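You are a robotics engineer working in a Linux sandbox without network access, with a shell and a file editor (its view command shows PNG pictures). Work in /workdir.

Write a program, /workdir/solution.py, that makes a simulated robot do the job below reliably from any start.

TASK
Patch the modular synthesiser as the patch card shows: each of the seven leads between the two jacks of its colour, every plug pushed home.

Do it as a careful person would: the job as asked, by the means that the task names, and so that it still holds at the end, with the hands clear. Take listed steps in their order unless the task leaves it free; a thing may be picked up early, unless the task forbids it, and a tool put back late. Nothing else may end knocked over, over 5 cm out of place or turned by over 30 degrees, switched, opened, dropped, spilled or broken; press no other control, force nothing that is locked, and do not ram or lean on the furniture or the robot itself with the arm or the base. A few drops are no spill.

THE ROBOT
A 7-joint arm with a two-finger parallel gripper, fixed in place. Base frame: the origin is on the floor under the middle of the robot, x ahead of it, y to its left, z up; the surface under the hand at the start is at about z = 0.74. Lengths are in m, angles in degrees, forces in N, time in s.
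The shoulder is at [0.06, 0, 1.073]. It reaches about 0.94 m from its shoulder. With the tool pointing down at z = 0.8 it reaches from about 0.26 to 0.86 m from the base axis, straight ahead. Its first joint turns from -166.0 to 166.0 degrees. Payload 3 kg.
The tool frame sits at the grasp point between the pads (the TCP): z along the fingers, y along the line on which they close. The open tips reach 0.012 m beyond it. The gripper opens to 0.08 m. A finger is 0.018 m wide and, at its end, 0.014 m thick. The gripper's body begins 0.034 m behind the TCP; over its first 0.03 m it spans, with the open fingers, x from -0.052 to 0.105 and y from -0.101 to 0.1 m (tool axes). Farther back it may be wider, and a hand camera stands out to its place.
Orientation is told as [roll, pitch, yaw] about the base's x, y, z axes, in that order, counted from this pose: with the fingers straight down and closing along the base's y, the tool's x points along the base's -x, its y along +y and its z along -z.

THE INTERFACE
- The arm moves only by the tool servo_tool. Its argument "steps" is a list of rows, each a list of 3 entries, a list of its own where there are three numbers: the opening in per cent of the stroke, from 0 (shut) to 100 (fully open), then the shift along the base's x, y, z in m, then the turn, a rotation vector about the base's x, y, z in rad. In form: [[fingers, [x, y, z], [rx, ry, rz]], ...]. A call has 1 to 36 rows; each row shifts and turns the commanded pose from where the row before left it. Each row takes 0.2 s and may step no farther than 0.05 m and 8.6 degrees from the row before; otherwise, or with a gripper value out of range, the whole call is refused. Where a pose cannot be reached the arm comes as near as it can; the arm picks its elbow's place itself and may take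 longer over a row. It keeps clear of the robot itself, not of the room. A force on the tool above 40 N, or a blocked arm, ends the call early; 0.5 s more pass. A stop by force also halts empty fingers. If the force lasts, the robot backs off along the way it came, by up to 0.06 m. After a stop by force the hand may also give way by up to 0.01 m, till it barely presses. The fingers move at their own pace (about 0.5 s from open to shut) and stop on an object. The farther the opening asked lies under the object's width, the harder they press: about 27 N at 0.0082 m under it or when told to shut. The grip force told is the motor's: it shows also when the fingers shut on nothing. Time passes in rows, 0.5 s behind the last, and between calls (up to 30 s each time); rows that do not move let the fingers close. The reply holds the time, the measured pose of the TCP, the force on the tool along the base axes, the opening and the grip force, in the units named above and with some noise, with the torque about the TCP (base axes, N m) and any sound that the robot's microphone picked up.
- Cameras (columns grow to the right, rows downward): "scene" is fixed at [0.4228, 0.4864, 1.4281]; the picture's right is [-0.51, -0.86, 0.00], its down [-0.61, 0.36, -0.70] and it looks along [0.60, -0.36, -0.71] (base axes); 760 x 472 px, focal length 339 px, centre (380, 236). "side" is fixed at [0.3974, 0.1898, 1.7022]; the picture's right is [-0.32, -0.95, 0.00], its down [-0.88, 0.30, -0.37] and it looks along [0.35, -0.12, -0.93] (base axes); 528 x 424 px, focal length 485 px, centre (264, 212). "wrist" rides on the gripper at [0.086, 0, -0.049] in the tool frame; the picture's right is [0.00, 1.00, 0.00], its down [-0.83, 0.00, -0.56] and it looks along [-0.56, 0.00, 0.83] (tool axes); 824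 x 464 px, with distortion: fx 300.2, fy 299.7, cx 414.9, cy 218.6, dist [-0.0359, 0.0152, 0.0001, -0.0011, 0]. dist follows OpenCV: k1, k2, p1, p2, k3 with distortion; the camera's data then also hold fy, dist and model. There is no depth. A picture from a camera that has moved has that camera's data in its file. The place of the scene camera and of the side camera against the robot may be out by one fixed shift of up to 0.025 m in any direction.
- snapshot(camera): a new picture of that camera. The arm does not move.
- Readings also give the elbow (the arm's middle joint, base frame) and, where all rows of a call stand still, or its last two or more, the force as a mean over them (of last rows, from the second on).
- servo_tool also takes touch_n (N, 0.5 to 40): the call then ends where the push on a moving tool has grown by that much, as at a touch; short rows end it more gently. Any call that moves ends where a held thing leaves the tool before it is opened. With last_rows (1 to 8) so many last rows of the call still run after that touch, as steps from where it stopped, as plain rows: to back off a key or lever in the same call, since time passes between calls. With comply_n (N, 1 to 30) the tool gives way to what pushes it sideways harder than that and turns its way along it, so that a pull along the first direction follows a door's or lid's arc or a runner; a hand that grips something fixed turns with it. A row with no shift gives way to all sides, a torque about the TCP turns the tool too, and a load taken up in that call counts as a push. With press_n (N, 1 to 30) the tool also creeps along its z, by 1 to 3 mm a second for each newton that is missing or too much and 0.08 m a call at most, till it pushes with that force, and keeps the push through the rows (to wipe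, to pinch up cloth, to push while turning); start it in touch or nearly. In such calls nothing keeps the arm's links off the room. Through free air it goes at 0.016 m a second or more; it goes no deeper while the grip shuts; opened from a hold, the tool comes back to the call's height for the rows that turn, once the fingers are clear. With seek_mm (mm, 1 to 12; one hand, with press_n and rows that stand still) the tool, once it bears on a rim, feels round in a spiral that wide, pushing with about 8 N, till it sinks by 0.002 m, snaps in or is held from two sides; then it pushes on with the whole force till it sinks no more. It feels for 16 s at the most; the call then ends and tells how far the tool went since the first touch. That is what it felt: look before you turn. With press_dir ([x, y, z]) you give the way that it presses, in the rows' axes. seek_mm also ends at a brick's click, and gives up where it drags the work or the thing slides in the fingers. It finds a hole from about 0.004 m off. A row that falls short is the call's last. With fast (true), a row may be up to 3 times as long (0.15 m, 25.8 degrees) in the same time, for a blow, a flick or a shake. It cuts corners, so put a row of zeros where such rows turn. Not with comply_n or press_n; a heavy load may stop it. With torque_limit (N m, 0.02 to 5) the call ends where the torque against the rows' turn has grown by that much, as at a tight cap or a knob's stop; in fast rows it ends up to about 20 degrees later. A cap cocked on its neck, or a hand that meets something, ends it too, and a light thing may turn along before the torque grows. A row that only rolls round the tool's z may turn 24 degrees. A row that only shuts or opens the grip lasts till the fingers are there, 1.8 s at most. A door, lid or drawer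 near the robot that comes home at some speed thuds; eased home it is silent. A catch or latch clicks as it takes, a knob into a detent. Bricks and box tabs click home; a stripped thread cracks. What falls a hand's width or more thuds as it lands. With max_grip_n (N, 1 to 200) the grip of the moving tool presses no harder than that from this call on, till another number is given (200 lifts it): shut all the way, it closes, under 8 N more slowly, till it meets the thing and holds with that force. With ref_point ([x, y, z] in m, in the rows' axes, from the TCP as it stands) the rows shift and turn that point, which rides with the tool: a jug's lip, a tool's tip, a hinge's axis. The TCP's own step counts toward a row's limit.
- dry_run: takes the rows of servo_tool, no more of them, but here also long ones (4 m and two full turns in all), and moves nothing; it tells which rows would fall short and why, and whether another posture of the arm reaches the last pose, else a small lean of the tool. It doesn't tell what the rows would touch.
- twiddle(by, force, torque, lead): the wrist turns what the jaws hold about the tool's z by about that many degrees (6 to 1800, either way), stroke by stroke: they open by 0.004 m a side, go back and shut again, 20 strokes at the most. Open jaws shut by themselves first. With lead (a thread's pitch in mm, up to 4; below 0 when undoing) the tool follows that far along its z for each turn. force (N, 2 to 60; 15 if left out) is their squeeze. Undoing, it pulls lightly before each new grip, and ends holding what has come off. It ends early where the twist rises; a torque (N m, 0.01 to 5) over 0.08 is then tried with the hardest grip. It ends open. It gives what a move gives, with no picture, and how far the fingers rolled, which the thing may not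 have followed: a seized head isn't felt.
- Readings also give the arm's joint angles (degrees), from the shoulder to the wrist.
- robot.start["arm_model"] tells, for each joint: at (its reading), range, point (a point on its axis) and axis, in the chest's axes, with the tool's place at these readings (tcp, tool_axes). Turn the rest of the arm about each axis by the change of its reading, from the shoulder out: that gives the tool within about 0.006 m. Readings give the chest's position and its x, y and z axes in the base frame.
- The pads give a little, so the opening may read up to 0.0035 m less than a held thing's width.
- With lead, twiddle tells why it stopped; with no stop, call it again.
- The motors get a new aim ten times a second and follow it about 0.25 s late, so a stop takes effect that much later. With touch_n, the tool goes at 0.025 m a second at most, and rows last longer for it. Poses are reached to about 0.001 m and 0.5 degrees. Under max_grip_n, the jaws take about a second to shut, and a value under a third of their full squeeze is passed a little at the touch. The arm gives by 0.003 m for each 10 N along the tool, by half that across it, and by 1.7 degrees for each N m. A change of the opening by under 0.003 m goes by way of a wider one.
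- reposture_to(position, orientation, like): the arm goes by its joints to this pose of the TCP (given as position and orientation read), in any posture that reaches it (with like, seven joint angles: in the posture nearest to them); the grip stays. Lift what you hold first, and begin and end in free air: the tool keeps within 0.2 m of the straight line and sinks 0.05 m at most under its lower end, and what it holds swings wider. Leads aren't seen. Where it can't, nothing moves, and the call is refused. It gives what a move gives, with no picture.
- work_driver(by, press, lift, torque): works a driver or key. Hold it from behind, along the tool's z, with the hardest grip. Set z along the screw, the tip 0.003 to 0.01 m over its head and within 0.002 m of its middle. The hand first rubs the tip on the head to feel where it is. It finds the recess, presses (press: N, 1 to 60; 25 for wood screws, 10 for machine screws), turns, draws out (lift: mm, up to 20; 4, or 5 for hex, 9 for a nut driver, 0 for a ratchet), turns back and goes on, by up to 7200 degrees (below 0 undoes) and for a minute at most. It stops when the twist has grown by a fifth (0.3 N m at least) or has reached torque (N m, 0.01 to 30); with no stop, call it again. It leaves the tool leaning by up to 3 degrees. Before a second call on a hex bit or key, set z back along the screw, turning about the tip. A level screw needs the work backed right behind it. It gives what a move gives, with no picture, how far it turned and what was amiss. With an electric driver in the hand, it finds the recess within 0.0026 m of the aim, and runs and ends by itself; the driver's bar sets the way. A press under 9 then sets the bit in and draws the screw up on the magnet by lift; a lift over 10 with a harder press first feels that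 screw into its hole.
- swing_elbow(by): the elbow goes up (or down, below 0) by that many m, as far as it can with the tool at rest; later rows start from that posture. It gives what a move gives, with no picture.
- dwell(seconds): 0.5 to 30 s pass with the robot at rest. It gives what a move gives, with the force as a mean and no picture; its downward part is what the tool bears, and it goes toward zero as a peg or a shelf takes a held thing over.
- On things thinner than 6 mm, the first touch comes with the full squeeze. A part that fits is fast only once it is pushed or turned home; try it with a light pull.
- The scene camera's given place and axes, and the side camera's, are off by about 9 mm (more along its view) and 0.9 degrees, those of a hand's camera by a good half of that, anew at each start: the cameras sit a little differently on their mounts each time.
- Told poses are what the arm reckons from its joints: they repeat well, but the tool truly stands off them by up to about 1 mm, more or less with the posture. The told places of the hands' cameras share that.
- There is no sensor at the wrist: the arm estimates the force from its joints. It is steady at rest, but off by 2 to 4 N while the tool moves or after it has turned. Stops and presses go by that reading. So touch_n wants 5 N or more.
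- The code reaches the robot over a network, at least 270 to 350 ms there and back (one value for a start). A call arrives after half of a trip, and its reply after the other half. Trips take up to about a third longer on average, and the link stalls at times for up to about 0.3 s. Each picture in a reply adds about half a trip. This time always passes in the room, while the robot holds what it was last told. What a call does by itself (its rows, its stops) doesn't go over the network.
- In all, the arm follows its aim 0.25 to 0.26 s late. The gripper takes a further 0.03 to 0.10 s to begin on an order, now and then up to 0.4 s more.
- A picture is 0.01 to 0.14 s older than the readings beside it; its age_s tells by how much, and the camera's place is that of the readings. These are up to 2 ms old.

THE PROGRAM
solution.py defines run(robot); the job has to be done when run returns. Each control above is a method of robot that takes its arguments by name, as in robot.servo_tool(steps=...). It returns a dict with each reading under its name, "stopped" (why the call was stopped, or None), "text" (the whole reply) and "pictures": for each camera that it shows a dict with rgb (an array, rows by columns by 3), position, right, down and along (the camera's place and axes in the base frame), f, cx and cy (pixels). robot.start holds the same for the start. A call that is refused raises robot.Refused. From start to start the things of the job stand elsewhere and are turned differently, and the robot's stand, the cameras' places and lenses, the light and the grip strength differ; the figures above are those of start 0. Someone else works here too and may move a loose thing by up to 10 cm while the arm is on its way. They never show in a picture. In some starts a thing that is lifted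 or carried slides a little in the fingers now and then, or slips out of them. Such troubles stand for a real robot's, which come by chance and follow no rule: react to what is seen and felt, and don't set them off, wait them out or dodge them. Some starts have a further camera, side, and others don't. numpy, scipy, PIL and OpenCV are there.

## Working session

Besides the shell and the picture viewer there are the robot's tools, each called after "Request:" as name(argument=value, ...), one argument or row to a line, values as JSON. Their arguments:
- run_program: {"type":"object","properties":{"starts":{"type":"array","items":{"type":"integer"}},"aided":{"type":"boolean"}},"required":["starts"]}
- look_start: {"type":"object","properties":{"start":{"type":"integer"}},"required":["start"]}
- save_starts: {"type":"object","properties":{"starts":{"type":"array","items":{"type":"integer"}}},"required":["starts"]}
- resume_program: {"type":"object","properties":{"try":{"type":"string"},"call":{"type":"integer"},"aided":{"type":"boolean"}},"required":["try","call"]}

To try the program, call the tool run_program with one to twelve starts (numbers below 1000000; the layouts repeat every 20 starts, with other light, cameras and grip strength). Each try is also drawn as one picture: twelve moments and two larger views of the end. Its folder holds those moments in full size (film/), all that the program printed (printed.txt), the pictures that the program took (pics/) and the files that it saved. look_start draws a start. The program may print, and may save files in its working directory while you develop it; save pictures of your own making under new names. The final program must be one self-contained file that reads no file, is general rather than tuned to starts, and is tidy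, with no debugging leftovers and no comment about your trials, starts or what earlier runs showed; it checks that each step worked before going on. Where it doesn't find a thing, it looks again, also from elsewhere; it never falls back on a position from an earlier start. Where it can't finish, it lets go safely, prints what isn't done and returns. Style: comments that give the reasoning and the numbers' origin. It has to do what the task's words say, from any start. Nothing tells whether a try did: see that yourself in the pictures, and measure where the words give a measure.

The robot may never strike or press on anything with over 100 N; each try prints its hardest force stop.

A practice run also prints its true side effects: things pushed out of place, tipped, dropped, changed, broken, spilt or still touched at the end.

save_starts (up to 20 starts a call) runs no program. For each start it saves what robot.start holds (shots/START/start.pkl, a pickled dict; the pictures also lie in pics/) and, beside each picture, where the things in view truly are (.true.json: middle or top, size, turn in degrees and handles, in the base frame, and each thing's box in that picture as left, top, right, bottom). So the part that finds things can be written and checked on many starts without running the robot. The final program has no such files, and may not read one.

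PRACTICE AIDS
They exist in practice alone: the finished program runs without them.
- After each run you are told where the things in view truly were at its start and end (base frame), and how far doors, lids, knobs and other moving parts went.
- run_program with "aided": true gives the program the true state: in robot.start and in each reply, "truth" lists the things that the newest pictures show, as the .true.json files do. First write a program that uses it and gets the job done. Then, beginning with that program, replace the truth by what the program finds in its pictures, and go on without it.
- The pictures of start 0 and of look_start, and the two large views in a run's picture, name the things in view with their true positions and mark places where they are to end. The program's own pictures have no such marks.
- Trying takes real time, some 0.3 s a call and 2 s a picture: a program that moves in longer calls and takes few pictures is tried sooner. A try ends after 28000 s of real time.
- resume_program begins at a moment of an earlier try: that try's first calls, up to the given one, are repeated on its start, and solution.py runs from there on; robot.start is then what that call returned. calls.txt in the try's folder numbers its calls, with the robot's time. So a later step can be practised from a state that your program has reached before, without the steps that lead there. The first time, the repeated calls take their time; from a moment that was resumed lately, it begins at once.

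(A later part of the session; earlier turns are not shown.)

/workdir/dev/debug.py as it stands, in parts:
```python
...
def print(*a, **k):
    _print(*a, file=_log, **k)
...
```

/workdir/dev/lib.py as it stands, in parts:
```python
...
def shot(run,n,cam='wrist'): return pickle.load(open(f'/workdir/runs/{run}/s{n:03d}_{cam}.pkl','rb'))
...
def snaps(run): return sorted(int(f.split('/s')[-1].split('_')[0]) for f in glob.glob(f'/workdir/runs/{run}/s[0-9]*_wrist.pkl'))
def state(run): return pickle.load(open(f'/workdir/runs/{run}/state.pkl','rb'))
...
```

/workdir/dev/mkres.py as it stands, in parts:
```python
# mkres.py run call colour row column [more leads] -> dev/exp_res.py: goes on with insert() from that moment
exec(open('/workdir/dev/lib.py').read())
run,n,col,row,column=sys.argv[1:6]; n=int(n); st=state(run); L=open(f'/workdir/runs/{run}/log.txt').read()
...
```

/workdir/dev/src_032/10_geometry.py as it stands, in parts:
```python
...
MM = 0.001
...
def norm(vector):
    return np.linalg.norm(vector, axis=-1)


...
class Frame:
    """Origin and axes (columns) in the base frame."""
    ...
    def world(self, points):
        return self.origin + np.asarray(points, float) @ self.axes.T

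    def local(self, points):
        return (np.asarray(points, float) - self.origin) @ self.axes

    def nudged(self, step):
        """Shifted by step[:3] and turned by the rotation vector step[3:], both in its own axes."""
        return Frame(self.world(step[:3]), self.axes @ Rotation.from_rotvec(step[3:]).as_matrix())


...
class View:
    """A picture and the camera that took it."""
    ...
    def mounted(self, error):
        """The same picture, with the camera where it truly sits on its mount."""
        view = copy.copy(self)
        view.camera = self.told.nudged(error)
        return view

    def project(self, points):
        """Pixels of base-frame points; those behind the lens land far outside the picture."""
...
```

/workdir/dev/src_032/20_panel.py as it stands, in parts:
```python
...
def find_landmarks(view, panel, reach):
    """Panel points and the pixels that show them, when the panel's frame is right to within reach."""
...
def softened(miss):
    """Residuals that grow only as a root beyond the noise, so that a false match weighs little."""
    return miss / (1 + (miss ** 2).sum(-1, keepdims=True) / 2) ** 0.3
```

```bash
cd /workdir; cat dev/src/10_geometry.py dev/src/65_held.py dev/src/67_seated.py
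```

```text
"""Patches a modular synthesiser as its patch card shows.

Survey: the panel is matched against a drawing of it, which also places the wrist camera on its
mount; the card behind it is read; the table is mapped from above by colour.

Each lead: a plug is taken by its barrel, measured between the pads, felt into its jack and pressed
till it snaps; then the same with the other plug.  A lead that can't be taken so is first laid out
on the free table.  Every step begins with a fresh look, so a lead that was moved or has slipped
is simply taken again.  At the end the camera checks that every plug stands home in its jack.

Lengths are in m, angles in degrees and forces in N, unless a comment says otherwise.
"""

import contextlib
import copy

import cv2
import numpy as np
from scipy.optimize import least_squares, minimize
from scipy.spatial.transform import Rotation

MM = 0.001
UP = np.array([0.0, 0.0, 1.0])
TABLE_Z = 0.74                  # from the robot's description
PANEL_Z = TABLE_Z + 50 * MM     # the case is 50 mm high


# ---------------------------------------------------------------- geometry

def turn(axis, degrees):
    return Rotation.from_euler(axis, degrees, degrees=True).as_matrix()


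def heading(degrees):
    """The level unit vector at this angle from the base's x."""
    return np.array([np.cos(np.radians(degrees)), np.sin(np.radians(degrees)), 0.0])


def bearing(vector):
    return np.degrees(np.arctan2(vector[1], vector[0]))


def wrap(degrees):
    return (degrees + 180.0) % 360.0 - 180.0


def norm(vector):
    return np.linalg.norm(vector, axis=-1)


def raised(point, z):
    return np.array([point[0], point[1], z])


FINGERS_DOWN = np.diag([-1.0, 1.0, -1.0])


def attitude(yaw, lean, roll=0.0):
    """Tool axes (columns).  The camera's side faces away from heading(yaw); a positive lean
    tips the fingers towards that side and lifts the camera.  A roll lowers one finger."""
    return turn('ZXY', [yaw, roll, lean]) @ FINGERS_DOWN


class Frame:
    """Origin and axes (columns) in the base frame."""

    def __init__(self, origin, axes):
        self.origin = np.array(origin, float)
        self.axes = np.array(axes, float)

    @classmethod
    def facing(cls, origin, yaw, tilt=0.0):
        """As seen by one who looks along yaw: u to the right, v away (tilted up), w out of the plane."""
        return cls(origin, turn('z', yaw - 90.0) @ turn('x', tilt))

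    @property
    def yaw(self):
        return wrap(bearing(self.axes[:, 0]) + 90.0)

    def world(self, points):
        return self.origin + np.asarray(points, float) @ self.axes.T

    def local(self, points):
        return (np.asarray(points, float) - self.origin) @ self.axes

    def nudged(self, step):
        """Shifted by step[:3] and turned by the rotation vector step[3:], both in its own axes."""
        return Frame(self.world(step[:3]), self.axes @ Rotation.from_rotvec(step[3:]).as_matrix())


class Grid:
    """A raster on a frame's u-v plane: columns run along u, rows against v."""

    def __init__(self, u_range, v_range, pitch):
        self.left, self.top, self.pitch = u_range[0], v_range[1], pitch
        self.shape = (round((v_range[1] - v_range[0]) / pitch) + 1, round((u_range[1] - u_range[0]) / pitch) + 1)

    def point(self, column, row):
        return np.stack([self.left + column * self.pitch, self.top - row * self.pitch, 0.0 * column], -1)

    def points(self):
        rows, columns = np.indices(self.shape)
        return self.point(columns, rows)

    def cell(self, points):
        points = np.asarray(points)
        return np.stack([points[..., 0] - self.left, self.top - points[..., 1]], -1) / self.pitch


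class View:
    """A picture and the camera that took it."""

    def __init__(self, picture):
        self.rgb = np.ascontiguousarray(picture['rgb'][..., :3]).astype(np.float32)
        self.told = Frame(picture['position'], np.transpose([picture['right'], picture['down'], picture['along']]))
        self.camera = self.told
        self.focal = np.array([picture['f'], picture.get('fy', picture['f'])])
        self.centre = np.array([picture['cx'], picture['cy']])
        self.distortion = picture.get('dist', [0.0] * 5)

    def mounted(self, error):
        """The same picture, with the camera where it truly sits on its mount."""
        view = copy.copy(self)
        view.camera = self.told.nudged(error)
        return view

    def project(self, points):
        """Pixels of base-frame points; those behind the lens land far outside the picture."""
        seen = self.camera.local(points)
        depth = np.maximum(seen[..., 2], 0.3 * np.abs(seen[..., :2]).max(-1) + 1e-6)
        x, y = seen[..., 0] / depth, seen[..., 1] / depth
        k1, k2, p1, p2, k3 = self.distortion
        r2 = x * x + y * y
        gain = 1 + r2 * (k1 + r2 * (k2 + r2 * k3))
        bent = np.stack([x * gain + 2 * p1 * x * y + p2 * (r2 + 2 * x * x),
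                         y * gain + 2 * p2 * x * y + p1 * (r2 + 2 * y * y)], -1)
        return self.centre + self.focal * bent

    def sample(self, points, image=None):
        """The picture (or a map of it) at a 2-D array of base-frame points; 0 outside."""
        pixels = self.project(points).astype(np.float32)
        return cv2.remap(self.rgb if image is None else image, pixels, None, cv2.INTER_LINEAR)


def blur(image, sigma):
    return cv2.GaussianBlur(image, (0, 0), sigma)


def peak(scores):
    """(height, column, row) of a score map's best cell, refined by a parabola through its neighbours."""
    row, column = np.unravel_index(np.argmax(scores), scores.shape)

    def refined(line, i):
        if not 0 < i < len(line) - 1:
            return float(i)
        return i + 0.5 * (line[i - 1] - line[i + 1]) / min(line[i - 1] + line[i + 1] - 2 * line[i], -1e-9)

    return scores[row, column], refined(scores[row], column), refined(scores[:, column], row)


# ---------------------------------------------------------------- the plug in the fingers

def plug_outline():
    """Points on a plug's edges, in mm: behind the barrel's front, across, and towards the camera
    (twice: with the barrel's face turned from the camera, and to it).  Then comes each point's
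    weight, and 1 where the edge runs across the plug."""
    sides = ([(behind, 4.9, 1.0) for behind in range(1, 6)] + [(behind, 1.7, 0.5) for behind in range(-12, 0, 2)]
             + [(behind, np.interp(behind, [26, 36], [3.8, 2.7]), 0.5) for behind in range(28, 36)])
    points = [(behind, across, 0, 0, weight, 0) for behind, across, weight in sides]
    for near, across, _ in (4.7 * heading(angle) for angle in (25, 38, 52, 65)):        # the barrel's rim
        points += [(0, across, near, -near, 1.2, 1), (0, across, near, near, 0.5, 1)]
    points += [(0, 0.3, 4.7, 1.7, 2.5, 1), (0, 0.9, 4.7, 1.5, 2.5, 1),                  # the pin's root
               (-13.95, 0.3, 0, 0, 2.5, 1), (-13.65, 0.9, 0, 0, 2.5, 1),                # its tip
               (26, 4.1, 2, 2, 1, 1), (26, 4.5, 2, 2, 1, 1),                            # the barrel's shoulder
               (36.3, 2.2, 1, 1, 2, 1), (36.3, 2.5, 1, 1, 2, 1)]                        # the sleeve's end
    return np.array([np.multiply(point, [1, side, 1, 1, 1, 1]) for point in points for side in (-1, 1)])


OUTLINE = plug_outline()


class Held:
    """A plug between the pads: the middle of its barrel's front, along PLUG_AXIS and PLUG_BELOW
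    from the TCP, and the angle by which it is tilted from the one towards the other."""

    def __init__(self, edge, below, tilt):
        self.edge, self.below, self.tilt = edge, below, tilt
        self.front = edge * PLUG_AXIS + below * PLUG_BELOW
        self.axis = np.cos(np.radians(tilt)) * PLUG_AXIS + np.sin(np.radians(tilt)) * PLUG_BELOW
        self.tip = self.front + PIN_LENGTH * self.axis
        # Pushed from the side, it pivots about the middle of the line along which the pads touch it.
        barrel = self.front - np.linspace(0, BARREL_LENGTH, 53)[:, None] * self.axis
        off_pad = np.maximum(np.abs(barrel[:, 0]) - FINGER_WIDTH / 2, barrel[:, 2] - 12 * MM).clip(0)
        self.pivot = barrel[off_pad == off_pad.min()].mean(0)

    @property
    def stands_out(self):
        """Whether the barrel reaches the panel before the fingertips do."""
        return self.straightened(0).edge > 15.5 * MM

    def straightened(self, tilt):
        """The same plug after it has pivoted to this tilt."""
        front = self.pivot + norm(self.front - self.pivot) * Held(0, 0, tilt).axis
        return Held(front @ PLUG_AXIS, front @ PLUG_BELOW, tilt)


def find_barrel_end(view, tool, colour, grey, below):
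    """How far along PLUG_AXIS the lead's colour gives way to the bare pin, or None."""
    pitch, half = 0.25 * MM, 12
    along = np.arange(6 * MM, 42 * MM, pitch)
    strip = [[step * PLUG_AXIS + below * PLUG_BELOW + (0, side * MM, 0) for side in (-1, -0.5, 0, 0.5, 1)]
             for step in along]
    hues = hue(view.sample(tool.world(strip)).mean(1)) - grey
    way = np.array(HUES[colour])
    drop = np.convolve(hues @ way / (way @ way), np.repeat([-1 / half, 1 / half], half), 'valid')
    end = drop.argmax() + half
    # A cable that crosses the view may fake that change, but not with grey metal after it.
    return along[end] if drop.max() > 0.4 and norm(hues[end + 6:end + 24].mean(0)) < 0.45 else None


def fit_held(view, tool, edge, guess, behind, slope, depth_spread, tilt_spread, least_tilt=-90.0):
    """(score, Held) of the plug's outline, fitted to the picture's edges with its front near this edge.

    The camera looks square onto the plug, so depth and tilt show only in its proportions.  What is
    known helps: a point this far behind the barrel's front is near where the guess has it, or has
    moved from there along this slope.
    """
    image = blur(np.sqrt(view.rgb), 0.6)
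    edges = [np.sqrt(norm(cv2.Sobel(image, -1, *way)) / 8 + 0.02) for way in ((1, 0), (0, 1))]
    back, across, near, far, weight, kind = OUTLINE.T

    def front_depth(edge, deeper, tilt):
        return deeper + (guess.below + (edge * MM - guess.edge) * np.tan(np.radians(slope))
                         + behind * (np.sin(np.radians(tilt)) - np.sin(np.radians(guess.tilt)))) / MM

    def scored(values):
        edge, deeper, tilt, side = values.T[..., None]
        cos, sin = np.cos(np.radians(tilt)), np.sin(np.radians(tilt))
        below = front_depth(edge, deeper, tilt)
        facing = (WRIST_CAMERA @ PLUG_AXIS / MM - edge) * cos + (WRIST_CAMERA @ PLUG_BELOW / MM - below) * sin > 0
        rise = np.where(facing, far, near)
        points = np.stack([edge - back * cos + rise * sin, below - back * sin - rise * cos, side + across], -1)
        points = tool.world(points @ np.array([PLUG_AXIS, PLUG_BELOW, (0, 1, 0)]) * MM)
        fit = sum(view.sample(points[:, kind == way], edges[way]) @ weight[kind == way] for way in (0, 1))
        doubt = ((deeper * MM / depth_spread) ** 2 + ((tilt - guess.tilt) / tilt_spread) ** 2
                 + (np.maximum(least_tilt - tilt, 0) / 2) ** 2)
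        return fit / weight.sum() - 0.015 * doubt[:, 0]

    best = np.array([edge / MM, 0.0, guess.tilt, 0.0])
    for spans, counts in (((2, 0, 0, 1.5), (9, 1, 1, 13)), ((2, 0, 21, 0), (11, 1, 22, 1)),
                          ((0.4, 0.8, 4, 0.3), (5, 5, 9, 3)), ((0.15, 0.4, 1.5, 0.1), (3, 5, 7, 3))):
        steps = np.meshgrid(*[np.linspace(-span, span, count) for span, count in zip(spans, counts)])
        trials = best + np.reshape(steps, (4, -1)).T
        best = trials[scored(trials).argmax()]
    return scored(best[None])[0], Held(best[0] * MM, front_depth(*best[:3]) * MM, best[2])


def is_draped(view, tool, grey):
    """Whether a lead hangs on the fingers: that near, its cable is 15 px thick, and things on the table 10 at most."""
    beyond = np.ones(view.rgb.shape[:2], np.uint8)
    between_fingers = np.array([(9, -30, -30), (9, 30, -30), (0, -20, 20), (0, 20, 20)]) * MM
    blank_hull(beyond, view.project(tool.world(between_fingers)))
    number, covered = classify(blur(hue(view.rgb), 1.0) - grey)
    depths = (cv2.distanceTransform(((number == own) & (covered > 0.7)).astype(np.uint8), cv2.DIST_L2, 3)
              for own in range(len(COLOURS)))
    return any((depth[beyond == 0] > 5).sum() > 200 for depth in depths)


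# ---------------------------------------------------------------- the plugs in the jacks

def standing_gap(views, foot, colour, grey):
    """How far the barrel of a plug of this colour stands above a jack, or None if none stands there.

    Where the barrel should be, its colour speaks for it and the bare panel against it.
    Other colours hide the place, and tell nothing.
    """
    spots = Grid((-3 * MM, 3 * MM), (-3 * MM, 32 * MM), 0.5 * MM).points()[::-1] + 0.9 * BARREL_RADIUS * UP
    heights, ways = spots[:, 0, 1], np.array(list(HUES.values()))
    own = bare = 0.0
    for view in views:
        upright = Frame.facing(foot, bearing(foot - view.camera.origin), 90)
        along = (hue(view.sample(upright.world(spots))) - grey) @ (ways.T / norm(ways))
        coloured = along.max(-1) > 0.35
        own += (coloured & (along.argmax(-1) == COLOURS.index(colour))).mean(1)
        bare += (~coloured).mean(1)
    barrel = heights > 12 * MM
    if own[barrel].mean() < max(0.4, 2 * bare[barrel].mean()):
        return None
    return heights[np.cumsum(own - bare).argmin()]
```

```bash
cd /workdir; cat dev/lib.py; cat dev/debug.py; cat dev/build.sh; ls runs/032_start135/*.pkl | wc -l; cat runs/032_start135/printed.txt | tail -5; sed -n 20,75p runs/032_start135/log.txt | cut -c1-200
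```

```text
import glob,pickle,json,sys,time
for _f in sorted(glob.glob('/workdir/dev/src/*.py')): exec(compile(open(_f).read(),_f,'exec'))
def start(k): return pickle.load(open(f'/workdir/shots/{k}/start.pkl','rb'))
def save(name,im,scale=1):
    im=np.clip(im,0,255).astype('u1')
    if im.ndim==3: im=im[...,::-1]
    if scale!=1: im=cv2.resize(im,None,fx=scale,fy=scale,interpolation=cv2.INTER_AREA if scale<1 else cv2.INTER_CUBIC)
    cv2.imwrite('/workdir/pics/'+name+'.png',im)
def tile(ims,cols):
    ims=[np.dstack([i]*3) if i.ndim==2 else i for i in ims]
    H=max(i.shape[0] for i in ims)+3;W=max(i.shape[1] for i in ims)+3
    ims=[cv2.copyMakeBorder(i.astype('f4'),0,H-i.shape[0],0,W-i.shape[1],0) for i in ims]
    while len(ims)%cols: ims.append(np.zeros_like(ims[0]))
    return np.vstack([np.hstack(ims[r:r+cols]) for r in range(0,len(ims),cols)])
def label(im,t):
    im=np.ascontiguousarray(np.clip(im,0,255).astype('u1')); cv2.putText(im,str(t),(4,16),0,.55,(255,0,255),2); return im
np.set_printoptions(precision=4,suppress=True,linewidth=200)
def shots(run):
    return [pickle.load(open(f,'rb')) for f in sorted(glob.glob(f'/workdir/runs/{run}/s[0-9]*_wrist.pkl'),key=lambda f:int(f.split('/s')[-1].split('_')[0]))]
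def shot(run,n,cam='wrist'): return pickle.load(open(f'/workdir/runs/{run}/s{n:03d}_{cam}.pkl','rb'))
def toolof(r): return Frame(r['position'],Rotation.from_euler('xyz', r['orientation'], degrees=True).as_matrix()@FINGERS_DOWN)
def sheet(run,ns,cols=3,scale=0.75,crop=None,name='a'):
    ims=[]
    for n in ns:
        f=glob.glob(f'/workdir/runs/{run}/s{n:03d}_*.pkl')[0]; im=pickle.load(open(f,'rb'))['pic']['rgb']
        if crop: im=im[crop[0]:crop[1],crop[2]:crop[3]]
        ims.append(label(cv2.resize(im,None,fx=scale,fy=scale,interpolation=cv2.INTER_AREA if scale<1 else cv2.INTER_CUBIC),n))
    save(name,tile(ims,cols))
def snaps(run): return sorted(int(f.split('/s')[-1].split('_')[0]) for f in glob.glob(f'/workdir/runs/{run}/s[0-9]*_wrist.pkl'))
def state(run): return pickle.load(open(f'/workdir/runs/{run}/state.pkl','rb'))
def table_at(run,upto,since=0,plugged=()):
    st=state(run); T=Table(Frame(*st['panel']),Frame(*st['card']),st['grey']); ns=snaps(run)
    L=open(f'/workdir/runs/{run}/log.txt').read()
    first=int(re.findall(r'#(\d+) snap',L[:L.index('\ntable ')])[-5])
    skip={int(n) for n in re.findall(r'#(\d+) snap[^\n]*\nheld',L)}
    T._real=T._sort; T._sort=lambda:None
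    for n in ns:
        if max(first,since)<=n<=upto and n not in skip:
            s=shot(run,n); T.renew(View(s['pic']).mounted(st['mount']),toolof(s['r']),plugged)
    T._sort=T._real; T._sort()
    T.top=Frame(*st['top'][:2]); T.half_size=st['top'][2]; T.on_top=T.overhang(T.points)<-.02
    return T
import re
PAL=np.array([(255,0,0),(255,140,0),(240,230,0),(0,190,0),(0,60,255),(150,0,220),(255,130,200)],'f4')
def paint(T): return (PAL[T.number]*(T.covered*T.on_top)[...,None]+(40*(T.source>0)+30*T.on_top)[...,None]*(1-T.covered*T.on_top)[...,None])
def survey_end(run):
    L=open(f'/workdir/runs/{run}/log.txt').read(); return int(re.findall(r'#(\d+) snap',L[:L.index('\ntable ')])[-1])
def scene_crop(run,n,size=130,scale=2.3,cam='scene',down=0.12):
    s=shot(run,n,cam); v=View(s['pic']); c=v.project(np.array(s['r']['position'])-down*UP); im=cv2.copyMakeBorder(s['pic']['rgb'],400,400,400,400,0)
    x,y=np.clip(c,-200,900).astype(int)+400; im=im[y-size//2:y+size//2,x-size//2:x+size//2]
    return label(cv2.resize(im,None,fx=scale,fy=scale,interpolation=cv2.INTER_CUBIC),run[-2:].strip('t')+':%d'%n)


# ---- development wrapper
import pickle as _pickle, time as _time, traceback as _tb
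np.set_printoptions(precision=4, suppress=True, linewidth=200)
_KNOWN = ('t','position','orientation','contact_force','ft_torque','width','gripper_force','joint angles','elbow','chest position','chest axes','stops so far','mean force','truth')
_log = open('log.txt', 'w', buffering=1)
_print = print
def print(*a, **k):
    _print(*a, file=_log, **k)
class _Logged:
    def __init__(s, robot):
        s._r = robot; s.start = robot.start; s.Refused = robot.Refused; s.n = 0; s.calls = 0; s.last = robot.start; s.t0 = _time.time(); s.truth = None
    def __getattr__(s, name):
        f = getattr(s._r, name)
        def call(**k):
            t = _time.time()
            if t - s.t0 > 4200: raise RuntimeError('out of test time')
            try: r = f(**k)
            except s.Refused as e:
                print('   REFUSED', name, str(e)[:300]); raise
            s.calls += 1
            if name == 'snapshot':
                cam = k['camera']; s.truth = r.get('truth')
                _pickle.dump(dict(pic=r['pictures'][cam], r={a: b for a, b in s.last.items() if a != 'pictures'}, truth=s.truth), open('s%03d_%s.pkl' % (s.calls, cam), 'wb'))
                print('   #%d snap %s' % (s.calls, cam), _true(s.truth))
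            elif 'position' in r and name != 'dry_run':
                s.last = r
                extra = [l[:150] for l in r['text'].split('\n') if l.split(':')[0] not in _KNOWN and not l.startswith('joints allow')]
                print('   #%d %s[%s] t=%.1f w=%.0f p=%s o=%s f=%s g=%.4f q=%s e=%s %s %s' % (s.calls, name[:5], len(k.get('steps', [])), r['t'], _time.time() - s.t0, r['position'], r['orientation'], r.get('mean force', r['contact_force']), r['width'], [round(q) for q in r['joint angles']], [round(q, 2) for q in r['elbow']], {a: b for a, b in k.items() if a != 'steps'} or '', extra or ''))
            else:
                print('   #%d %s %s' % (s.calls, name, r['text'][:300].replace('\n', ' | ')))
            return r
        return call
_NOW = {}
def _true(truth):
    if not truth or 'colour' not in _NOW: return ''
    P = _NOW['job'].panel
    return ' '.join('%s t%d' % ((P.local(t['centre']) * 1000).round().astype(int).tolist(), t['tilt']) for t in truth if _NOW['colour'] in t['name'] and 'plug' in t['name'])
_patch_lead = Job.advance
def _pl(self, colour):
    _NOW.update(job=self, colour=colour)
    _pickle.dump(dict(panel=(self.panel.origin, self.panel.axes), card=(self.table.card.origin, self.table.card.axes), mount=self.arm.mount, grey=self.grey, top=(self.table.top.origin, self.table.top.axes, self.table.half_size)), open('state.pkl', 'wb'))
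    return _patch_lead(self, colour)
Job.advance = _pl
_inner = run
def run(robot):
    global _ROBOT
    _ROBOT = _Logged(robot)
    try:
        _inner(_ROBOT)
    except Exception:
        print(_tb.format_exc()); _print(_tb.format_exc()[-600:])
    _print(''.join(l for l in open('log.txt') if l.startswith(('MISHAP','seated','Not done')))[:400], end='')
    _print('END wall %.0f calls %d' % (_time.time() - _ROBOT.t0, _ROBOT.calls))
#!/bin/bash
# build.sh [extra files]: sources + extras + the logging wrapper
cd /workdir; cat dev/src/*.py "$@" dev/debug.py > solution.py; python3 -m py_compile solution.py && rm -rf __pycache__
291
MISHAP red the plug did not go into its jack
MISHAP yellow the plug did not go into its jack
MISHAP green no plug stands out between the pads
seated 14 set()
END wall 4068 calls 1548
   #17 servo[4] t=31.5 w=41 p=[0.2577, -0.4197, 1.0454] o=[0.0, 19.8, -61.0] f=[-0.1, 1.0, 0.0] g=0.0180 q=[-34, -1, -30, 121, -2, 80, -2] e=[0.09, -0.07, 1.39]  
   #18 snap wrist 
   #19 servo[6] t=34.5 w=44 p=[0.3811, -0.2326, 1.0056] o=[0.1, 30.2, -41.0] f=[1.5, 3.4, -1.4] g=0.0180 q=[-20, -3, -16, 130, 2, 83, 4] e=[0.11, -0.04, 1.39]  
   #20 snap wrist 
   #21 servo[6] t=38.3 w=47 p=[0.5492, -0.0878, 1.0445] o=[0.1, 19.9, -21.1] f=[2.7, 3.0, -1.5] g=0.0180 q=[-8, 5, -4, 114, 4, 81, 8] e=[0.17, -0.02, 1.38]  
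   #22 snap wrist 
   #23 servo[4] t=41.7 w=51 p=[0.718, -0.1302, 1.038] o=[-0.2, 10.3, -11.3] f=[0.1, 0.5, -1.9] g=0.0180 q=[-9, 30, -3, 78, 1, 81, -1] e=[0.29, -0.04, 1.3]  
   #24 snap wrist 
table [ 0.4485 -0.3912  0.744 ] -45.085232788927186 [0.525  0.3775]
===== red 0
   #25 servo[8] t=46.4 w=57 p=[0.3921, -0.2425, 0.9941] o=[0.0, 19.6, -40.8] f=[1.4, 2.0, -0.7] g=0.0180 q=[-20, -6, -16, 135, 0, 70, 5] e=[0.09, -0.04, 1.4]  
   #26 snap wrist 
   #27 servo[8] t=50.6 w=60 p=[0.7163, -0.1323, 1.0374] o=[0.2, 10.3, -11.0] f=[3.6, 2.1, -2.4] g=0.0180 q=[-9, 30, -4, 79, 2, 81, -1] e=[0.29, -0.04, 1.31]  
   #28 snap wrist 
   #29 dry_run every row is in reach
grip red barrel [-262.  154.  -45.] [-66. -15.  10.] 5.7
   #30 servo[18] t=57.2 w=64 p=[0.809, -0.2625, 0.8154] o=[10.5, -14.8, -110.3] f=[-0.9, 1.7, 0.5] g=0.0180 q=[-1, 63, -25, 67, 8, 45, 92] e=[0.38, -0.04, 1.15]  
   #31 snap wrist 
   #32 dry_run would fall short: row 7, 8, 9, 10 (row 7: the arm is stretched; short by 0.002 m and 7.0 degrees; another posture of the arm reaches the last pose)
   #33 dry_run every row is in reach
   #34 servo[3] t=60.5 w=68 p=[0.8157, -0.2789, 0.7726] o=[10.2, -14.9, -110.8] f=[-0.3, 2.2, 1.5] g=0.0180 q=[-4, 71, -24, 57, 9, 46, 93] e=[0.38, -0.06, 1.1]  
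   #35 servo[7] t=63.5 w=69 p=[0.8154, -0.277, 0.7583] o=[10.2, -14.9, -110.7] f=[0.3, -0.4, 1.7] g=0.0180 q=[-4, 73, -24, 56, 9, 45, 93] e=[0.38, -0.06, 1.09] {'touch_n': 14} 
   #36 servo[3] t=65.2 w=71 p=[0.8157, -0.2775, 0.7575] o=[10.4, -14.6, -110.7] f=[-0.64, 1.4, 1.0] g=0.0088 q=[-4, 73, -24, 56, 9, 45, 93] e=[0.38, -0.06, 1.1]  
   #37 servo[3] t=66.7 w=73 p=[0.8151, -0.2769, 0.7768] o=[10.3, -14.7, -110.7] f=[1.1, 1.1, -2.4] g=0.0088 q=[-4, 70, -24, 59, 9, 45, 93] e=[0.38, -0.05, 1.11]  
crossing set()
lay [-120. -234.  -47.] -75 0.4
   #38 servo[13] t=70.7 w=79 p=[0.587, -0.1993, 1.2407] o=[0.1, 9.9, -108.0] f=[0.6, -0.8, -2.2] g=0.0088 q=[5, 2, -30, 92, 11, 88, 83] e=[0.14, -0.03, 1.39]  
   #39 repos[0] t=76.5 w=86 p=[0.3152, -0.3631, 1.2389] o=[-0.1, 0.1, 63.7] f=[5.1, -1.4, -4.2] g=0.0088 q=[-52, -21, -2, 116, -1, 85, -118] e=[0.04, 0.03, 1.4] {'position': [0.31535858698011054, -0.3
   #40 servo[19] t=82.0 w=92 p=[0.4334, -0.1219, 0.7988] o=[0.1, -15.1, 64.0] f=[4.3, -2.2, -3.8] g=0.0088 q=[-30, 13, 13, 154, 46, 17, -126] e=[0.2, -0.06, 1.36]  
   #41 servo[2] t=83.2 w=93 p=[0.4331, -0.1238, 0.7727] o=[0.0, -15.1, 64.0] f=[3.8, -0.9, -3.4] g=0.0088 q=[-35, 18, 17, 152, 48, 13, -130] e=[0.22, -0.08, 1.35]  
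   #42 servo[4] t=85.2 w=94 p=[0.4321, -0.1231, 0.7578] o=[0.1, -15.1, 64.0] f=[1.3, -0.1, 0.5] g=0.0088 q=[-36, 22, 19, 151, 50, 10, -132] e=[0.23, -0.09, 1.34] {'touch_n': 10} ["stopped in row 4: th
   #43 servo[3] t=86.8 w=95 p=[0.4327, -0.123, 0.7578] o=[0.1, -15.1, 64.0] f=[1.15, 1.12, 0.22] g=0.0178 q=[-36, 22, 19, 151, 50, 10, -132] e=[0.23, -0.09, 1.34]  
   #44 servo[2] t=88.1 w=96 p=[0.4266, -0.1341, 0.8057] o=[0.1, -15.1, 64.0] f=[1.5, 0.2, -0.4] g=0.0178 q=[-34, 11, 14, 154, 43, 18, -125] e=[0.19, -0.06, 1.37]  
===== red 0
   #45 servo[4] t=89.8 w=97 p=[0.4266, -0.1348, 0.9799] o=[0.0, -15.0, 64.0] f=[-0.9, -0.6, 0.4] g=0.0178 q=[-34, -20, 10, 154, 25, 48, -107] e=[0.04, 0.03, 1.4]  
   #46 servo[15] t=93.6 w=98 p=[0.3924, -0.2427, 0.9948] o=[0.0, 20.0, -40.9] f=[-1.0, 1.3, 0.7] g=0.0178 q=[-62, -7, 25, 135, 4, 71, 1] e=[0.11, -0.02, 1.4]  
   #47 snap wrist 
   #48 dry_run every row is in reach
grip red ready [-109. -232.  -46.] [-68.  45.   0.] 0.3
   #49 servo[14] t=98.9 w=102 p=[0.4118, -0.1778, 0.798] o=[0.2, 45.4, -109.3] f=[-1.9, 0.3, 4.3] g=0.0178 q=[-66, 22, 25, 143, 46, 47, 26] e=[0.17, -0.16, 1.34]  
   #50 snap wrist 
   #51 dry_run every row is in reach
   #52 servo[4] t=102.0 w=105 p=[0.4251, -0.1375, 0.7681] o=[-0.3, 45.0, -112.1] f=[-4.1, 2.0, 2.8] g=0.0178 q=[-63, 27, 27, 144, 55, 39, 24] e=[0.19, -0.17, 1.32]  
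   #53 servo[7] t=104.2 w=106 p=[0.4249, -0.1374, 0.7555] o=[0.1, 44.6, -111.8] f=[1.1, -0.7, -0.8] g=0.0178 q=[-63, 29, 27, 143, 55, 38, 22] e=[0.19, -0.18, 1.31] {'touch_n': 14} 
   #54 servo[3] t=105.9 w=107 p=[0.4249, -0.1373, 0.7555] o=[0.1, 44.6, -111.7] f=[0.31, -1.06, -0.43] g=0.0088 q=[-63, 29, 27, 143, 55, 38, 22] e=[0.19, -0.17, 1.31]  
   #55 servo[3] t=107.4 w=109 p=[0.425, -0.1373, 0.7751] o=[0.1, 44.6, -111.7] f=[1.5, 2.1, -1.3] g=0.0088 q=[-64, 25, 29, 145, 54, 39, 25] e=[0.18, -0.16, 1.33]  
   #56 snap wrist 
held red 19.1 10.4 9.5
crossing {'purple'}
lane [-127. -261.  -46.] 7
   #57 servo[11] t=111.2 w=115 p=[0.425, -0.1376, 1.2403] o=[0.2, 10.2, -112.1] f=[0.7, -0.5, 0.1] g=0.0088 q=[-68, -36, 30, 122, 26, 93, 69] e=[0.05, 0.13, 1.37]  
   #58 servo[17] t=115.5 w=121 p=[0.3403, -0.0902, 1.2405] o=[-0.2, 14.9, 14.1] f=[2.8, -1.1, -1.9] g=0.0086 q=[-35, -40, 15, 127, 0, 103, -39] e=[-0.04, 0.1, 1.37]  
   #59 servo[17] t=119.9 w=126 p=[0.53, -0.1878, 0.9098] o=[0.1, -35.7, 13.9] f=[2.6, 0.0, -1.8] g=0.0088 q=[-17, 5, -4, 143, 86, 19, -114] e=[0.16, -0.04, 1.38]  
   #60 servo[6] t=121.9 w=129 p=[0.5938, -0.2183, 0.8536] o=[-0.4, -36.0, -18.7] f=[3.4, -1.4, 0.2] g=0.0088 q=[-6, 26, -10, 119, 135, 1, -129] e=[0.27, -0.04, 1.32]  
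   #61 dry_run every row is in reach
   #62 snap wrist 
```

```bash
cd /workdir; sed -n 270,440p dev/src/70_job.py; cat dev/src/50_arm.py
```

```text
        def cost(angle):
            # Where a lane has left the free plug out of reach, its neighbours would do so too.
            tried = sum(max(0, 3 - abs(angle - other) / 14) for at, other in self.lanes_tried if at == jack)
            return (abs(angle + 7) / 25 + tried
                    + self.crowding(place(angle - 8, 0.09), place(angle - 8, 0.19), 0.1) / 200
                    + self.crowding(place(angle, 0.19), place(angle, 0.27), 0.05) / 600
                    + 100 * max(0, self.table.overhang(place(angle, 0.22)) + 0.06))

        angle = min(range(-35, 36, 14), key=cost)
        self.lanes_tried.append((jack, angle))
        return Frame.facing(place(angle, 0.22), self.panel.yaw + angle)

    def hang(self, over):
        """Lifts the held lead till it hangs free, and takes it over a pose."""
        arm = self.arm
        if self.over_panel():
            self.leave_panel(arm.pose.position)
        pose = arm.pose
        inward = np.clip(norm(pose.position[:2]), 0.42, 0.62) / norm(pose.position[:2])
        lifted = raised(pose.position * (2 + inward) / 3, max(pose.position[2], TABLE_Z + 0.15))
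        arm.move(Pose(lifted, *pose.angles), Pose(raised(pose.position * inward, HANG_Z), pose.yaw, 10.0))
        arm.settle(over.at_height(HANG_Z))

    def leave_panel(self, over):
        """Lifts a held plug off the panel to above a point, with the hand turned aside for the wrist to unfold."""
        arm, above = self.arm, Pose(raised(over, PANEL_Z + 0.2), self.panel.yaw + 50, -10)
        # The folded wrist comes out the way it went in only from the full lean.
        arm.move(Pose(arm.pose.position + 0.04 * UP, arm.pose.yaw, -PLUG_LEAN), above, step=0.03)
        arm.settle(above)

    def release_pose(self, grip, plug):
        """Where the hand lets go, for the plug to drop the last few mm onto that place."""
        if grip.ready:
            return Grip.on_plug(plug, np.clip(PLUG_LEAN + self.held.tilt, 20, PLUG_LEAN)).pose.shifted(4 * MM * UP)
        poses = [Pose.placing(np.array([0, 0, 10 * MM]), plug.origin, plug.yaw + grip.turned, lean)
                 .at_height(touch_height(lean) + 3 * MM + 0.4 * MM * abs(lean - grip.pose.lean))
                 for lean in (-15, 0, 15, 30) if abs(lean - grip.pose.lean) <= 30]
        return min(poses, key=lambda pose: 30 * strain(pose) + abs(pose.lean - grip.pose.lean) / 3)

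    def put_down(self, pose):
        self.arm.move(pose.shifted(15 * MM * UP), step=0.02)
        self.arm.feel(10, pose, step=4 * MM)
        self.arm.fingers(APPROACH_OPENING)
        self.carried = None
        self.arm.move(self.arm.pose.backed(0.05))

    def lay_out(self, colour, grip):
        """Trails the held lead across the free table in front of the synthesiser and lets go."""
        def cost(plug):
            tail, release = plug.world([0, 0.27, 0]), self.release_pose(grip, plug)
            return (self.awkwardness(colour, plug) + self.crowding(plug.origin, tail, 0.07) / 400
                    + sum(self.crowding(plug.origin, tail, 0.1, cover) for cover in half_done) / 50
                    + 100 * max(0, self.table.overhang(tail) + 0.07) + 100 * max(0, self.panel.local(tail)[1] + 0.14)
                    + 100 * max(0, 0.36 - norm(tail[:2])) + 3 * strain(release))

        half_done = [self.table.cover(other) for other in self.missing() if self.plugged(other)]
        plug = min((Frame.facing(self.table.frame.world([side * u, v, 0]), self.panel.yaw + side * angle)
                    for side in (-1, 1) for u in (0.06, 0.12, 0.18, 0.27) for v in np.arange(-0.30, -0.16, 0.033)
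                    for angle in (75, 90, 105, 120)), key=cost)
        print('lay', (self.panel.local(plug.origin) / MM).round(), round(plug.yaw - self.panel.yaw), round(cost(plug), 1))  #D
        release = self.release_pose(grip, plug)
        start = Pose(plug.world(grip.hanging * np.array([0, 0.27, HANG_LENGTH]) + 0.015 * UP), release.yaw, 0)
        self.hang(start)
        self.arm.move(start, release.shifted(0.04 * UP), step=0.03)
        self.put_down(release)

    def draw_out(self, colour, grip, jack):
        """Lays the held end of a lead that is in this jack on the table, well away from the case.

        The cable has mostly looped round its neighbours and would pull at them, so the way
        leads over the jack, high enough to lift the cable clear.
        """
        arm, plug = self.arm, self.landing(colour, jack)
        anchor = self.panel.world(jack_point(jack))
        release = self.release_pose(grip, plug)
        print('draw', (self.panel.local(plug.origin) / MM).round(), (release.angles - (self.panel.yaw, 0, 0)).round())  #D

        def above(share, height):
            place = anchor + share * (release.position - anchor)
            return Pose(raised(place, PANEL_Z + height), release.yaw, max(release.lean, 0) * share)

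        if self.over_panel():
            self.leave_panel((arm.pose.position + anchor) / 2)
            top = Pose(above(0.1, 0.295).position, self.panel.yaw + 40, 0)
        else:                                   # from 0.09 m up, the hand's body turns above the seated plugs
            arm.move(arm.pose.at_height(TABLE_Z + 0.09), above(0.5, 0.2), step=0.03)
            top = above(0.35, 0.295)
        arm.feel(7, top, step=5 * MM)           # up till the cable is taut; a seated plug comes out at 8 N
        print('taut', arm.pose.position[2] - PANEL_Z)  #D
        share = (arm.pose.position[2] - PANEL_Z) / 0.295
        arm.move(above(0.75, 0.23 * share), above(1.0, 0.12), step=0.02)
        self.put_down(release)

    def set_down(self):
        """Lays the lead in the fingers where it is easy to take again."""
        colour, grip = self.carried
        if self.plugged(colour):
            self.draw_out(colour, grip, self.plugged(colour))
        else:
            self.lay_out(colour, grip)

    def rider(self, jack):
        """A lead that was wound into the one in this jack and has come along with it, or None."""
        foot = self.panel.world(jack_point(jack) - (0, 0.08, 0))
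        for other, before in self.crossed.items():
            now = self.table.lead(other)
            if ((norm(self.table.points[now][:, :2] - foot[:2]) < 0.09).any()
                    and (cv2.dilate(before.astype(np.uint8), np.ones((31, 31)))[now]).mean() < 0.5):
                return other
        return None

    def pull_off(self, rider, jack):
        """Draws a lead off the one in this jack.  Both are 0.35 m long, so 0.55 m from the jack they have parted."""
        arm, grip = self.arm, self.find_grip(rider)
        if grip is None:
            del self.crossed[rider]
            return
        self.take(rider, grip)
        u, pose = jack_point(jack)[0], arm.pose
        aside = -1 if u > 0 else 1
        arm.move(pose.at_height(TABLE_Z + 0.09),
                 Pose(self.panel.world([u + aside * 0.05, -0.28, 0.12]), pose.yaw, 10),
                 Pose(self.panel.world([u + aside * 0.27, -0.28, HANG_Z - PANEL_Z]), self.panel.yaw, 10), step=0.02)
        arm.move(self.station(*HOME_STATION).at_height(HANG_Z))
        self.map_table()
        self.table.forget(rider)
        self.lay_out(rider, grip)

    # ------------------------------------------------------------ plugging

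    def over_panel(self):
        """Whether the hand is at work on the panel: only there does it lean back."""
        return self.arm.pose.lean < -20

    def plug_yaw(self, jack):
        row, column = jack
        return self.panel.yaw + (12 if (row, column + 1) in self.seated else 22)

    def over(self, point, height, yaw):
        """The pose that has the held pin's tip over a point of the panel, as upright as the hand's lean allows."""
        lean = np.clip(self.held.tilt - PLUG_LEAN, -PLUG_LEAN - 1, -25)
        return Pose.placing(self.held.tip, self.panel.world(point + height * UP), yaw, lean)

    def carry_first(self, jack):
        """Lands the hanging plug well in front of the jack and draws the cable out straight from there."""
        arm, plug = self.arm, self.lane(jack)
        print('lane', (self.panel.local(plug.origin) / MM).round(), round(plug.yaw - self.panel.yaw))  #D
        swung = self.panel.yaw + 55             # the wrist folds over more easily with the hand turned aside
        start = plug.world([0, -0.035, 0]) - HANG_OFFSET * heading(swung)
        end = self.over(jack_point(jack), 40 * MM, swung - 15)

        def on_the_way(share, height, lean):
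            return Pose(raised(start + share * (end.position - start), TABLE_Z + height), swung, lean)

        self.hang(on_the_way(0, 0, 15))
        arm.move(on_the_way(0, HANG_LENGTH, 12), on_the_way(0.17, 0.295, 5), on_the_way(0.45, 0.235, -15),
                 on_the_way(0.75, 0.17, -36), step=0.03)
        self.come_down(jack, end, self.over(jack_point(jack), 28 * MM, self.plug_yaw(jack)))

    def carry_second(self, first, jack):
        """Takes the free plug to its jack from behind, so that the slack comes to lie beyond the knobs."""
        arm = self.arm
        anchor, target = jack_point(first), jack_point(jack)
        u = (anchor[0] + target[0]) / 2
        swung = self.panel.yaw + 50
        arm.move(arm.pose.shifted(0.06 * UP), Pose(self.panel.world([anchor[0], -0.17, 0.15]), swung, 5),
                 self.over(np.array([u, -0.07, 0]), 0.17, swung), step=0.03)
        self.come_down(jack, self.over(np.array([u, 0.075, 0]), 0.145, swung),
                       self.over(np.array([u, 0.085, 0]), 0.085, swung),
                       self.over(target, 0.07, swung - 10), self.over(target, 0.04, self.plug_yaw(jack)))


# ---------------------------------------------------------------- the arm

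SHOULDER = np.array([0.06, 0.0, 1.073])
WRIST_CAMERA = np.array([0.086, 0.0, -0.049])   # in the tool frame
STROKE = 80 * MM


class Pose:
    """A place of the TCP with the tool's yaw, lean and roll (see attitude)."""

    def __init__(self, position, yaw, lean, roll=0.0):
        self.position, self.lean = np.array(position, float), lean
        # The last joint lets the tool turn from -119 to 209 degrees off the arm's own
        # direction.  Counting the yaw within that span makes every turn go the open way round.
        middle = bearing(self.position - SHOULDER) + 45.0
        self.yaw = middle + wrap(yaw - middle)
        self.angles = np.array([self.yaw, lean, roll])
        self.frame = Frame(self.position, attitude(*self.angles))

    @classmethod
    def placing(cls, tool_point, target, *angles):
        """The pose that brings a point of the tool frame to the target."""
        return cls(target - attitude(*angles) @ tool_point, *angles)

    def shifted(self, shift):
        return Pose(self.position + shift, *self.angles)

    def at_height(self, z):
        return Pose(raised(self.position, z), *self.angles)

    def backed(self, distance):
        return self.shifted(-distance * self.frame.axes[:, 2])

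    def towards(self, goal, step, swing):
        """Evenly spaced poses up to and including the goal."""
        shift, turned = goal.position - self.position, goal.angles - self.angles
        count = int(max(norm(shift) / step, norm(turned) / swing)) + 1
        return [Pose(self.position + share * shift, *(self.angles + share * turned))
                for share in np.arange(1, count + 1) / count]


class Mishap(Exception):
    """A step did not work; the job can go on from a fresh look."""


class Arm:
    """Moves in absolute poses, always reckoned from the last reading, so that errors don't add up."""

    def __init__(self, robot):
        self.robot = robot
        self.reading = robot.start
        self.opening = min(robot.start['width'], STROKE)
        self.mount = np.zeros(6)
        self.snapped = self.popped = False      # a plug was heard to go home, or to come out

    @property
    def tool(self):
        turned = Rotation.from_euler('xyz', self.reading['orientation'], degrees=True).as_matrix()
        return Frame(self.reading['position'], turned @ FINGERS_DOWN)

    @property
    def pose(self):
        yaw, roll, lean = Rotation.from_matrix(self.tool.axes @ FINGERS_DOWN).as_euler('ZXY', degrees=True)
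        return Pose(self.tool.origin, yaw, lean, roll)

    @property
    def width(self):
        return self.reading['width']

    @property
    def holds_barrel(self):
        """The pads give, so a 10 mm barrel reads about 9 mm; sleeve and cable read under 7."""
        return 7.5 * MM < self.width < 10.5 * MM

    @property
    def load(self):
        """The upward force on the tool; its zero drifts as the arm turns, so only changes count."""
        return self.reading['contact_force'][2]

    def _row(self, shift=(0, 0, 0), rotation=(0, 0, 0)):
        return [100 * self.opening / STROKE, [float(x) for x in shift], [float(x) for x in rotation]]

    def _rows(self, goals, step, swing):
        rows, pose, frame = [], self.pose, self.tool
        for goal in goals:
            for pose in pose.towards(goal, step, swing):
                rotation = Rotation.from_matrix(pose.frame.axes @ frame.axes.T).as_rotvec()
                rows.append(self._row(pose.position - frame.origin, rotation))
                frame = pose.frame
        return rows

    def _note(self, reading):
        self.reading = reading
        for line in reading['text'].splitlines():
            if line.startswith('heard'):
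                self.snapped |= 'snap' in line
                self.popped |= 'pop' in line

    def _run(self, rows, **options):
        """Runs the rows and tells why they stopped early, if they did."""
        for first in range(0, len(rows), 36):
            try:
                self._note(self.robot.servo_tool(steps=rows[first:first + 36], **options))
            except self.robot.Refused as refusal:
                return f'the move was refused ({refusal})'
            if self.reading['stopped']:
                return self.reading['stopped']
        return None

    def move(self, *goals, step=0.045):
        """Through free air: any stop, or ending away from the last goal, is a mishap."""
        stop = self._run(self._rows(goals, step, 7.5))
        if stop:
            raise Mishap(stop)
        if norm(self.tool.origin - goals[-1].position) > 15 * MM:
            raise Mishap('the arm fell short')

    def feel(self, force, *goals, step=2 * MM):
        """Slowly through the goals; tells whether the push grew by the force before the end."""
        return bool(self._run(self._rows(goals, step, 4.0), touch_n=force))

    def press(self, force, goal):
        """Presses down with a steady force for a moment, while going across to above or below the goal."""
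        shift = (goal.position - self.tool.origin) * (1, 1, 0)
        self._run([self._row(shift / 3)] * 3 + [self._row()] * 5, press_n=force, press_dir=[0, 0, -1])

    def ease(self, unloaded):
        """Takes the push off: under load the arm's aim lies deeper than the tool, by 0.4 mm a newton."""
        if self.load > unloaded + 4:
            self._run([self._row((self.load - unloaded) * 0.4 * MM * UP)])

    def reaches(self, *goals):
        return 'fall short' not in self.robot.dry_run(steps=self._rows(goals, 0.1, 25.0)[:36])['text']

    def reposture(self, pose, joints):
        angles = Rotation.from_matrix(pose.frame.axes @ FINGERS_DOWN).as_euler('xyz', degrees=True)
        try:
            self._note(self.robot.reposture_to(position=pose.position.tolist(), orientation=angles.tolist(),
                                               like=[float(angle) for angle in joints]))
        except self.robot.Refused:
            return False
        return True

    def raise_elbow(self):
        with contextlib.suppress(self.robot.Refused):
            self._note(self.robot.swing_elbow(by=0.3))

    def unfold(self, pose):
        """Goes to a pose by the joints, ending with the elbow up and the wrist straight; tells whether it could."""
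        azimuth = bearing(pose.position - SHOULDER)
        return self.reposture(pose, [azimuth, -10, 0, 135, 0, 70, azimuth - pose.yaw])

    def settle(self, pose):
        """Goes to a pose in free air, and leaves a twisted posture on the way if it can."""
        for _ in range(2):                      # the way by the joints may be open only from the pose itself
            joints = self.reading['joint angles']
            if abs(joints[2]) > 30 or abs(joints[4]) > 60:
                if self.unfold(pose):
                    return
                self.raise_elbow()
            if norm(self.tool.origin - pose.position) > 5 * MM:
                self.move(pose)

    def unwind(self, height):
        """Frees an arm that has come to its joints' limits: up as well as it can, and then by the joints."""
        height = max(height, self.tool.origin[2])
        self._run(self._rows([self.pose.at_height(height)], 0.03, 7.5))
        position = raised(self.tool.origin, height)
        if not self.unfold(within_reach(Pose(position, bearing(position - SHOULDER), 0))):
            self.raise_elbow()

    def fingers(self, opening):
        self.opening = opening
        self._run([self._row()] * 3)

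    def look(self):
        return View(self.robot.snapshot(camera='wrist')['pictures']['wrist']).mounted(self.mount)
```

```bash
cd /workdir; cat > dev/t40.py <<'E'
exec(open('/workdir/dev/lib.py').read())
for run in sys.argv[1:]:
    st=state(run); P=Frame(*st['panel']); L=open(f'/workdir/runs/{run}/log.txt').read()
    print(run, 'mount', (st['mount']*np.repeat([1000,57.3],3)).round(1), P.origin, round(P.yaw,2))
    out=[]
    for n in snaps(run):
        s=shot(run,n); r=s['r']
        v=View(s['pic']).mounted(st['mount'])
        loc=P.local(v.camera.origin)/MM
        if norm(loc-(0,-250,280))<8 or (abs(loc[1]+230)<5 and abs(loc[2]-170)<5):
            pts,pix=find_landmarks(v,P,12*MM)
            if len(pts)<6: out.append(f'{n}:-'); continue
            def res(x):
                return softened((v.project(P.nudged([x[0]*MM,x[1]*MM,0,0,0,np.radians(x[2])]).world(pts))-pix)/.35).ravel()
            x=least_squares(res,np.zeros(3)).x
            out.append(f"{n}{'c' if loc[2]<200 else ''}:{x[0]:.1f},{x[1]:.1f},{x[2]:.1f}({len(pts)})")
    print(' '.join(out))
E
python3 dev/t40.py 032_start135 032_start132 032_start136 032_start134
```

```text
032_start135 mount [ 1.6  1.  -2.4  0.1 -0.3  0.4] [ 0.5316 -0.3648  0.7905] -41.09
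26:0.0,-0.8,0.0(30) 47:0.1,-0.8,0.1(30) 110:0.1,-0.7,0.1(29) 133:0.9,-2.9,0.8(29) 153:0.9,-2.6,0.8(29) 189:1.5,-3.1,1.2(22) 206:1.3,-3.8,1.2(23) 233:1.5,-3.9,1.2(23) 245:1.4,-4.0,1.2(21) 269:1.5,-3.8,1.2(23) 369c:1.2,-3.2,1.2(40) 371c:1.4,-3.1,1.2(40) 373c:1.5,-3.3,1.1(39) 376:1.4,-4.1,1.2(22) 405:1.1,-4.1,1.2(17) 506c:1.2,-3.1,1.2(35) 508c:1.5,-3.1,1.1(35) 510c:1.5,-3.3,1.2(36) 513:1.5,-4.1,1.2(22) 597:1.3,-4.0,1.2(19) 615:1.4,-3.7,1.2(18) 675:1.3,-3.9,1.2(18) 696:1.4,-3.9,1.2(17) 779:1.4,-3.9,1.2(18) 812:1.4,-3.6,1.2(17) 882:1.6,-3.4,1.2(15) 966:1.6,-3.8,1.2(14) 984:1.5,-4.1,1.2(15) 997:1.3,-3.9,1.2(15) 1050:1.4,-3.5,1.1(13) 1148:1.4,-3.4,1.2(15) 1167:1.2,-3.7,1.2(14) 1230:1.4,-3.8,1.2(16) 1305:1.4,-3.6,1.1(14) 1323:1.5,-3.6,1.1(14) 1347:1.4,-3.8,1.1(14) 1367:1.0,-4.0,1.2(14) 1402:1.2,-4.0,1.1(10) 1414:1.2,-3.7,1.1(9) 1439:1.3,-3.9,1.1(9) 1460:1.3,-3.7,1.1(8) 1485:1.3,-3.7,1.2(9) 1503:1.5,-3.6,1.1(12) 1542c:0.9,-3.4,1.1(19) 1544c:1.0,-3.4,1.1(22) 1546c:1.3,-3.4,1.1(23)
032_start132 mount [-1.2 -2.3  7.5 -0.2  0.  -0.2] [0.6396 0.0122 0.7904] 15.24
26:-0.0,-0.5,0.0(31) 59:0.3,-0.7,0.0(30) 77:0.4,-0.4,0.0(32) 106:0.2,-0.4,0.0(29) 133:0.1,-0.4,0.0(27) 156:0.1,-0.3,0.0(26) 176:0.1,-0.4,0.0(29) 268:0.2,-0.4,0.0(27) 289:0.0,-0.4,0.0(27) 315:0.1,-0.5,0.0(25) 358:0.2,-0.5,0.0(24) 392:0.1,-0.2,-0.0(24) 420:-0.1,-0.4,0.0(24) 453:-0.0,-0.5,0.0(23) 471:0.1,-0.6,-0.0(24) 496:-0.1,-0.4,0.0(25) 525:0.1,-0.3,0.0(25) 554:0.2,-0.6,0.0(22) 574:0.2,-0.5,0.0(22) 704:-0.1,-0.4,0.0(20) 765:-0.1,-0.7,0.0(19) 783:0.2,-0.3,0.0(18) 808c:-0.2,-0.3,0.0(25)
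032_start136 mount [ 2.4  2.   3.3 -0.1  0.1  0.3] [ 0.4048 -0.4475  0.7904] -54.82
26:-0.1,-0.4,-0.0(29) 46:0.0,-0.6,-0.0(30) 72:-0.1,-0.6,-0.0(29) 90:-0.1,-0.5,-0.0(29) 115:-0.0,-0.5,0.0(27) 142:-0.1,-0.4,-0.0(25) 171:-0.1,-0.7,-0.0(27) 191:-0.3,-0.4,-0.0(27) 218:-0.1,-0.2,-0.0(25) 247:-0.0,-0.6,-0.0(24) 278:-0.0,-0.4,-0.0(24) 303:-0.5,-0.7,0.0(23) 324:-0.1,-0.8,-0.0(25) 349:-0.1,-0.3,0.0(22) 367:0.1,-0.5,-0.0(22) 385:0.0,-0.1,0.0(22) 403:-0.0,-0.4,0.0(24) 421:-0.0,-0.4,0.0(24) 439:0.0,-0.3,0.0(24) 449c:-0.1,-0.2,0.0(31) 451c:-0.1,-0.1,0.0(32) 453c:-0.4,0.0,0.0(30) 456:-0.1,-0.5,0.0(23) 466c:-0.1,0.2,0.0(31) 468c:-0.1,-0.3,0.0(32) 470c:-0.3,-0.3,0.0(31) 473:0.1,-0.1,0.0(23) 499:-0.2,-0.4,0.0(22) 517:-0.2,-0.5,0.0(23) 546:-0.1,-0.1,0.0(23) 566:-0.0,-0.4,0.0(22) 591:0.1,-0.4,0.0(20) 616:0.1,-0.4,-0.0(20) 644:-0.0,-0.5,-0.0(20) 662:-0.1,-0.6,-0.0(19) 675:-0.1,-0.4,-0.0(22) 700c:-0.1,-0.2,-0.0(25) 702c:-0.1,-0.1,0.0(23) 704c:-0.2,-0.1,0.0(22)
032_start134 mount [-0.5  7.2 -4.   0.3  0.1  0.1] [ 0.7054 -0.0863  0.7902] 5.15
449:0.5,-0.3,0.0(22) 596:0.4,-0.6,0.0(16)
```

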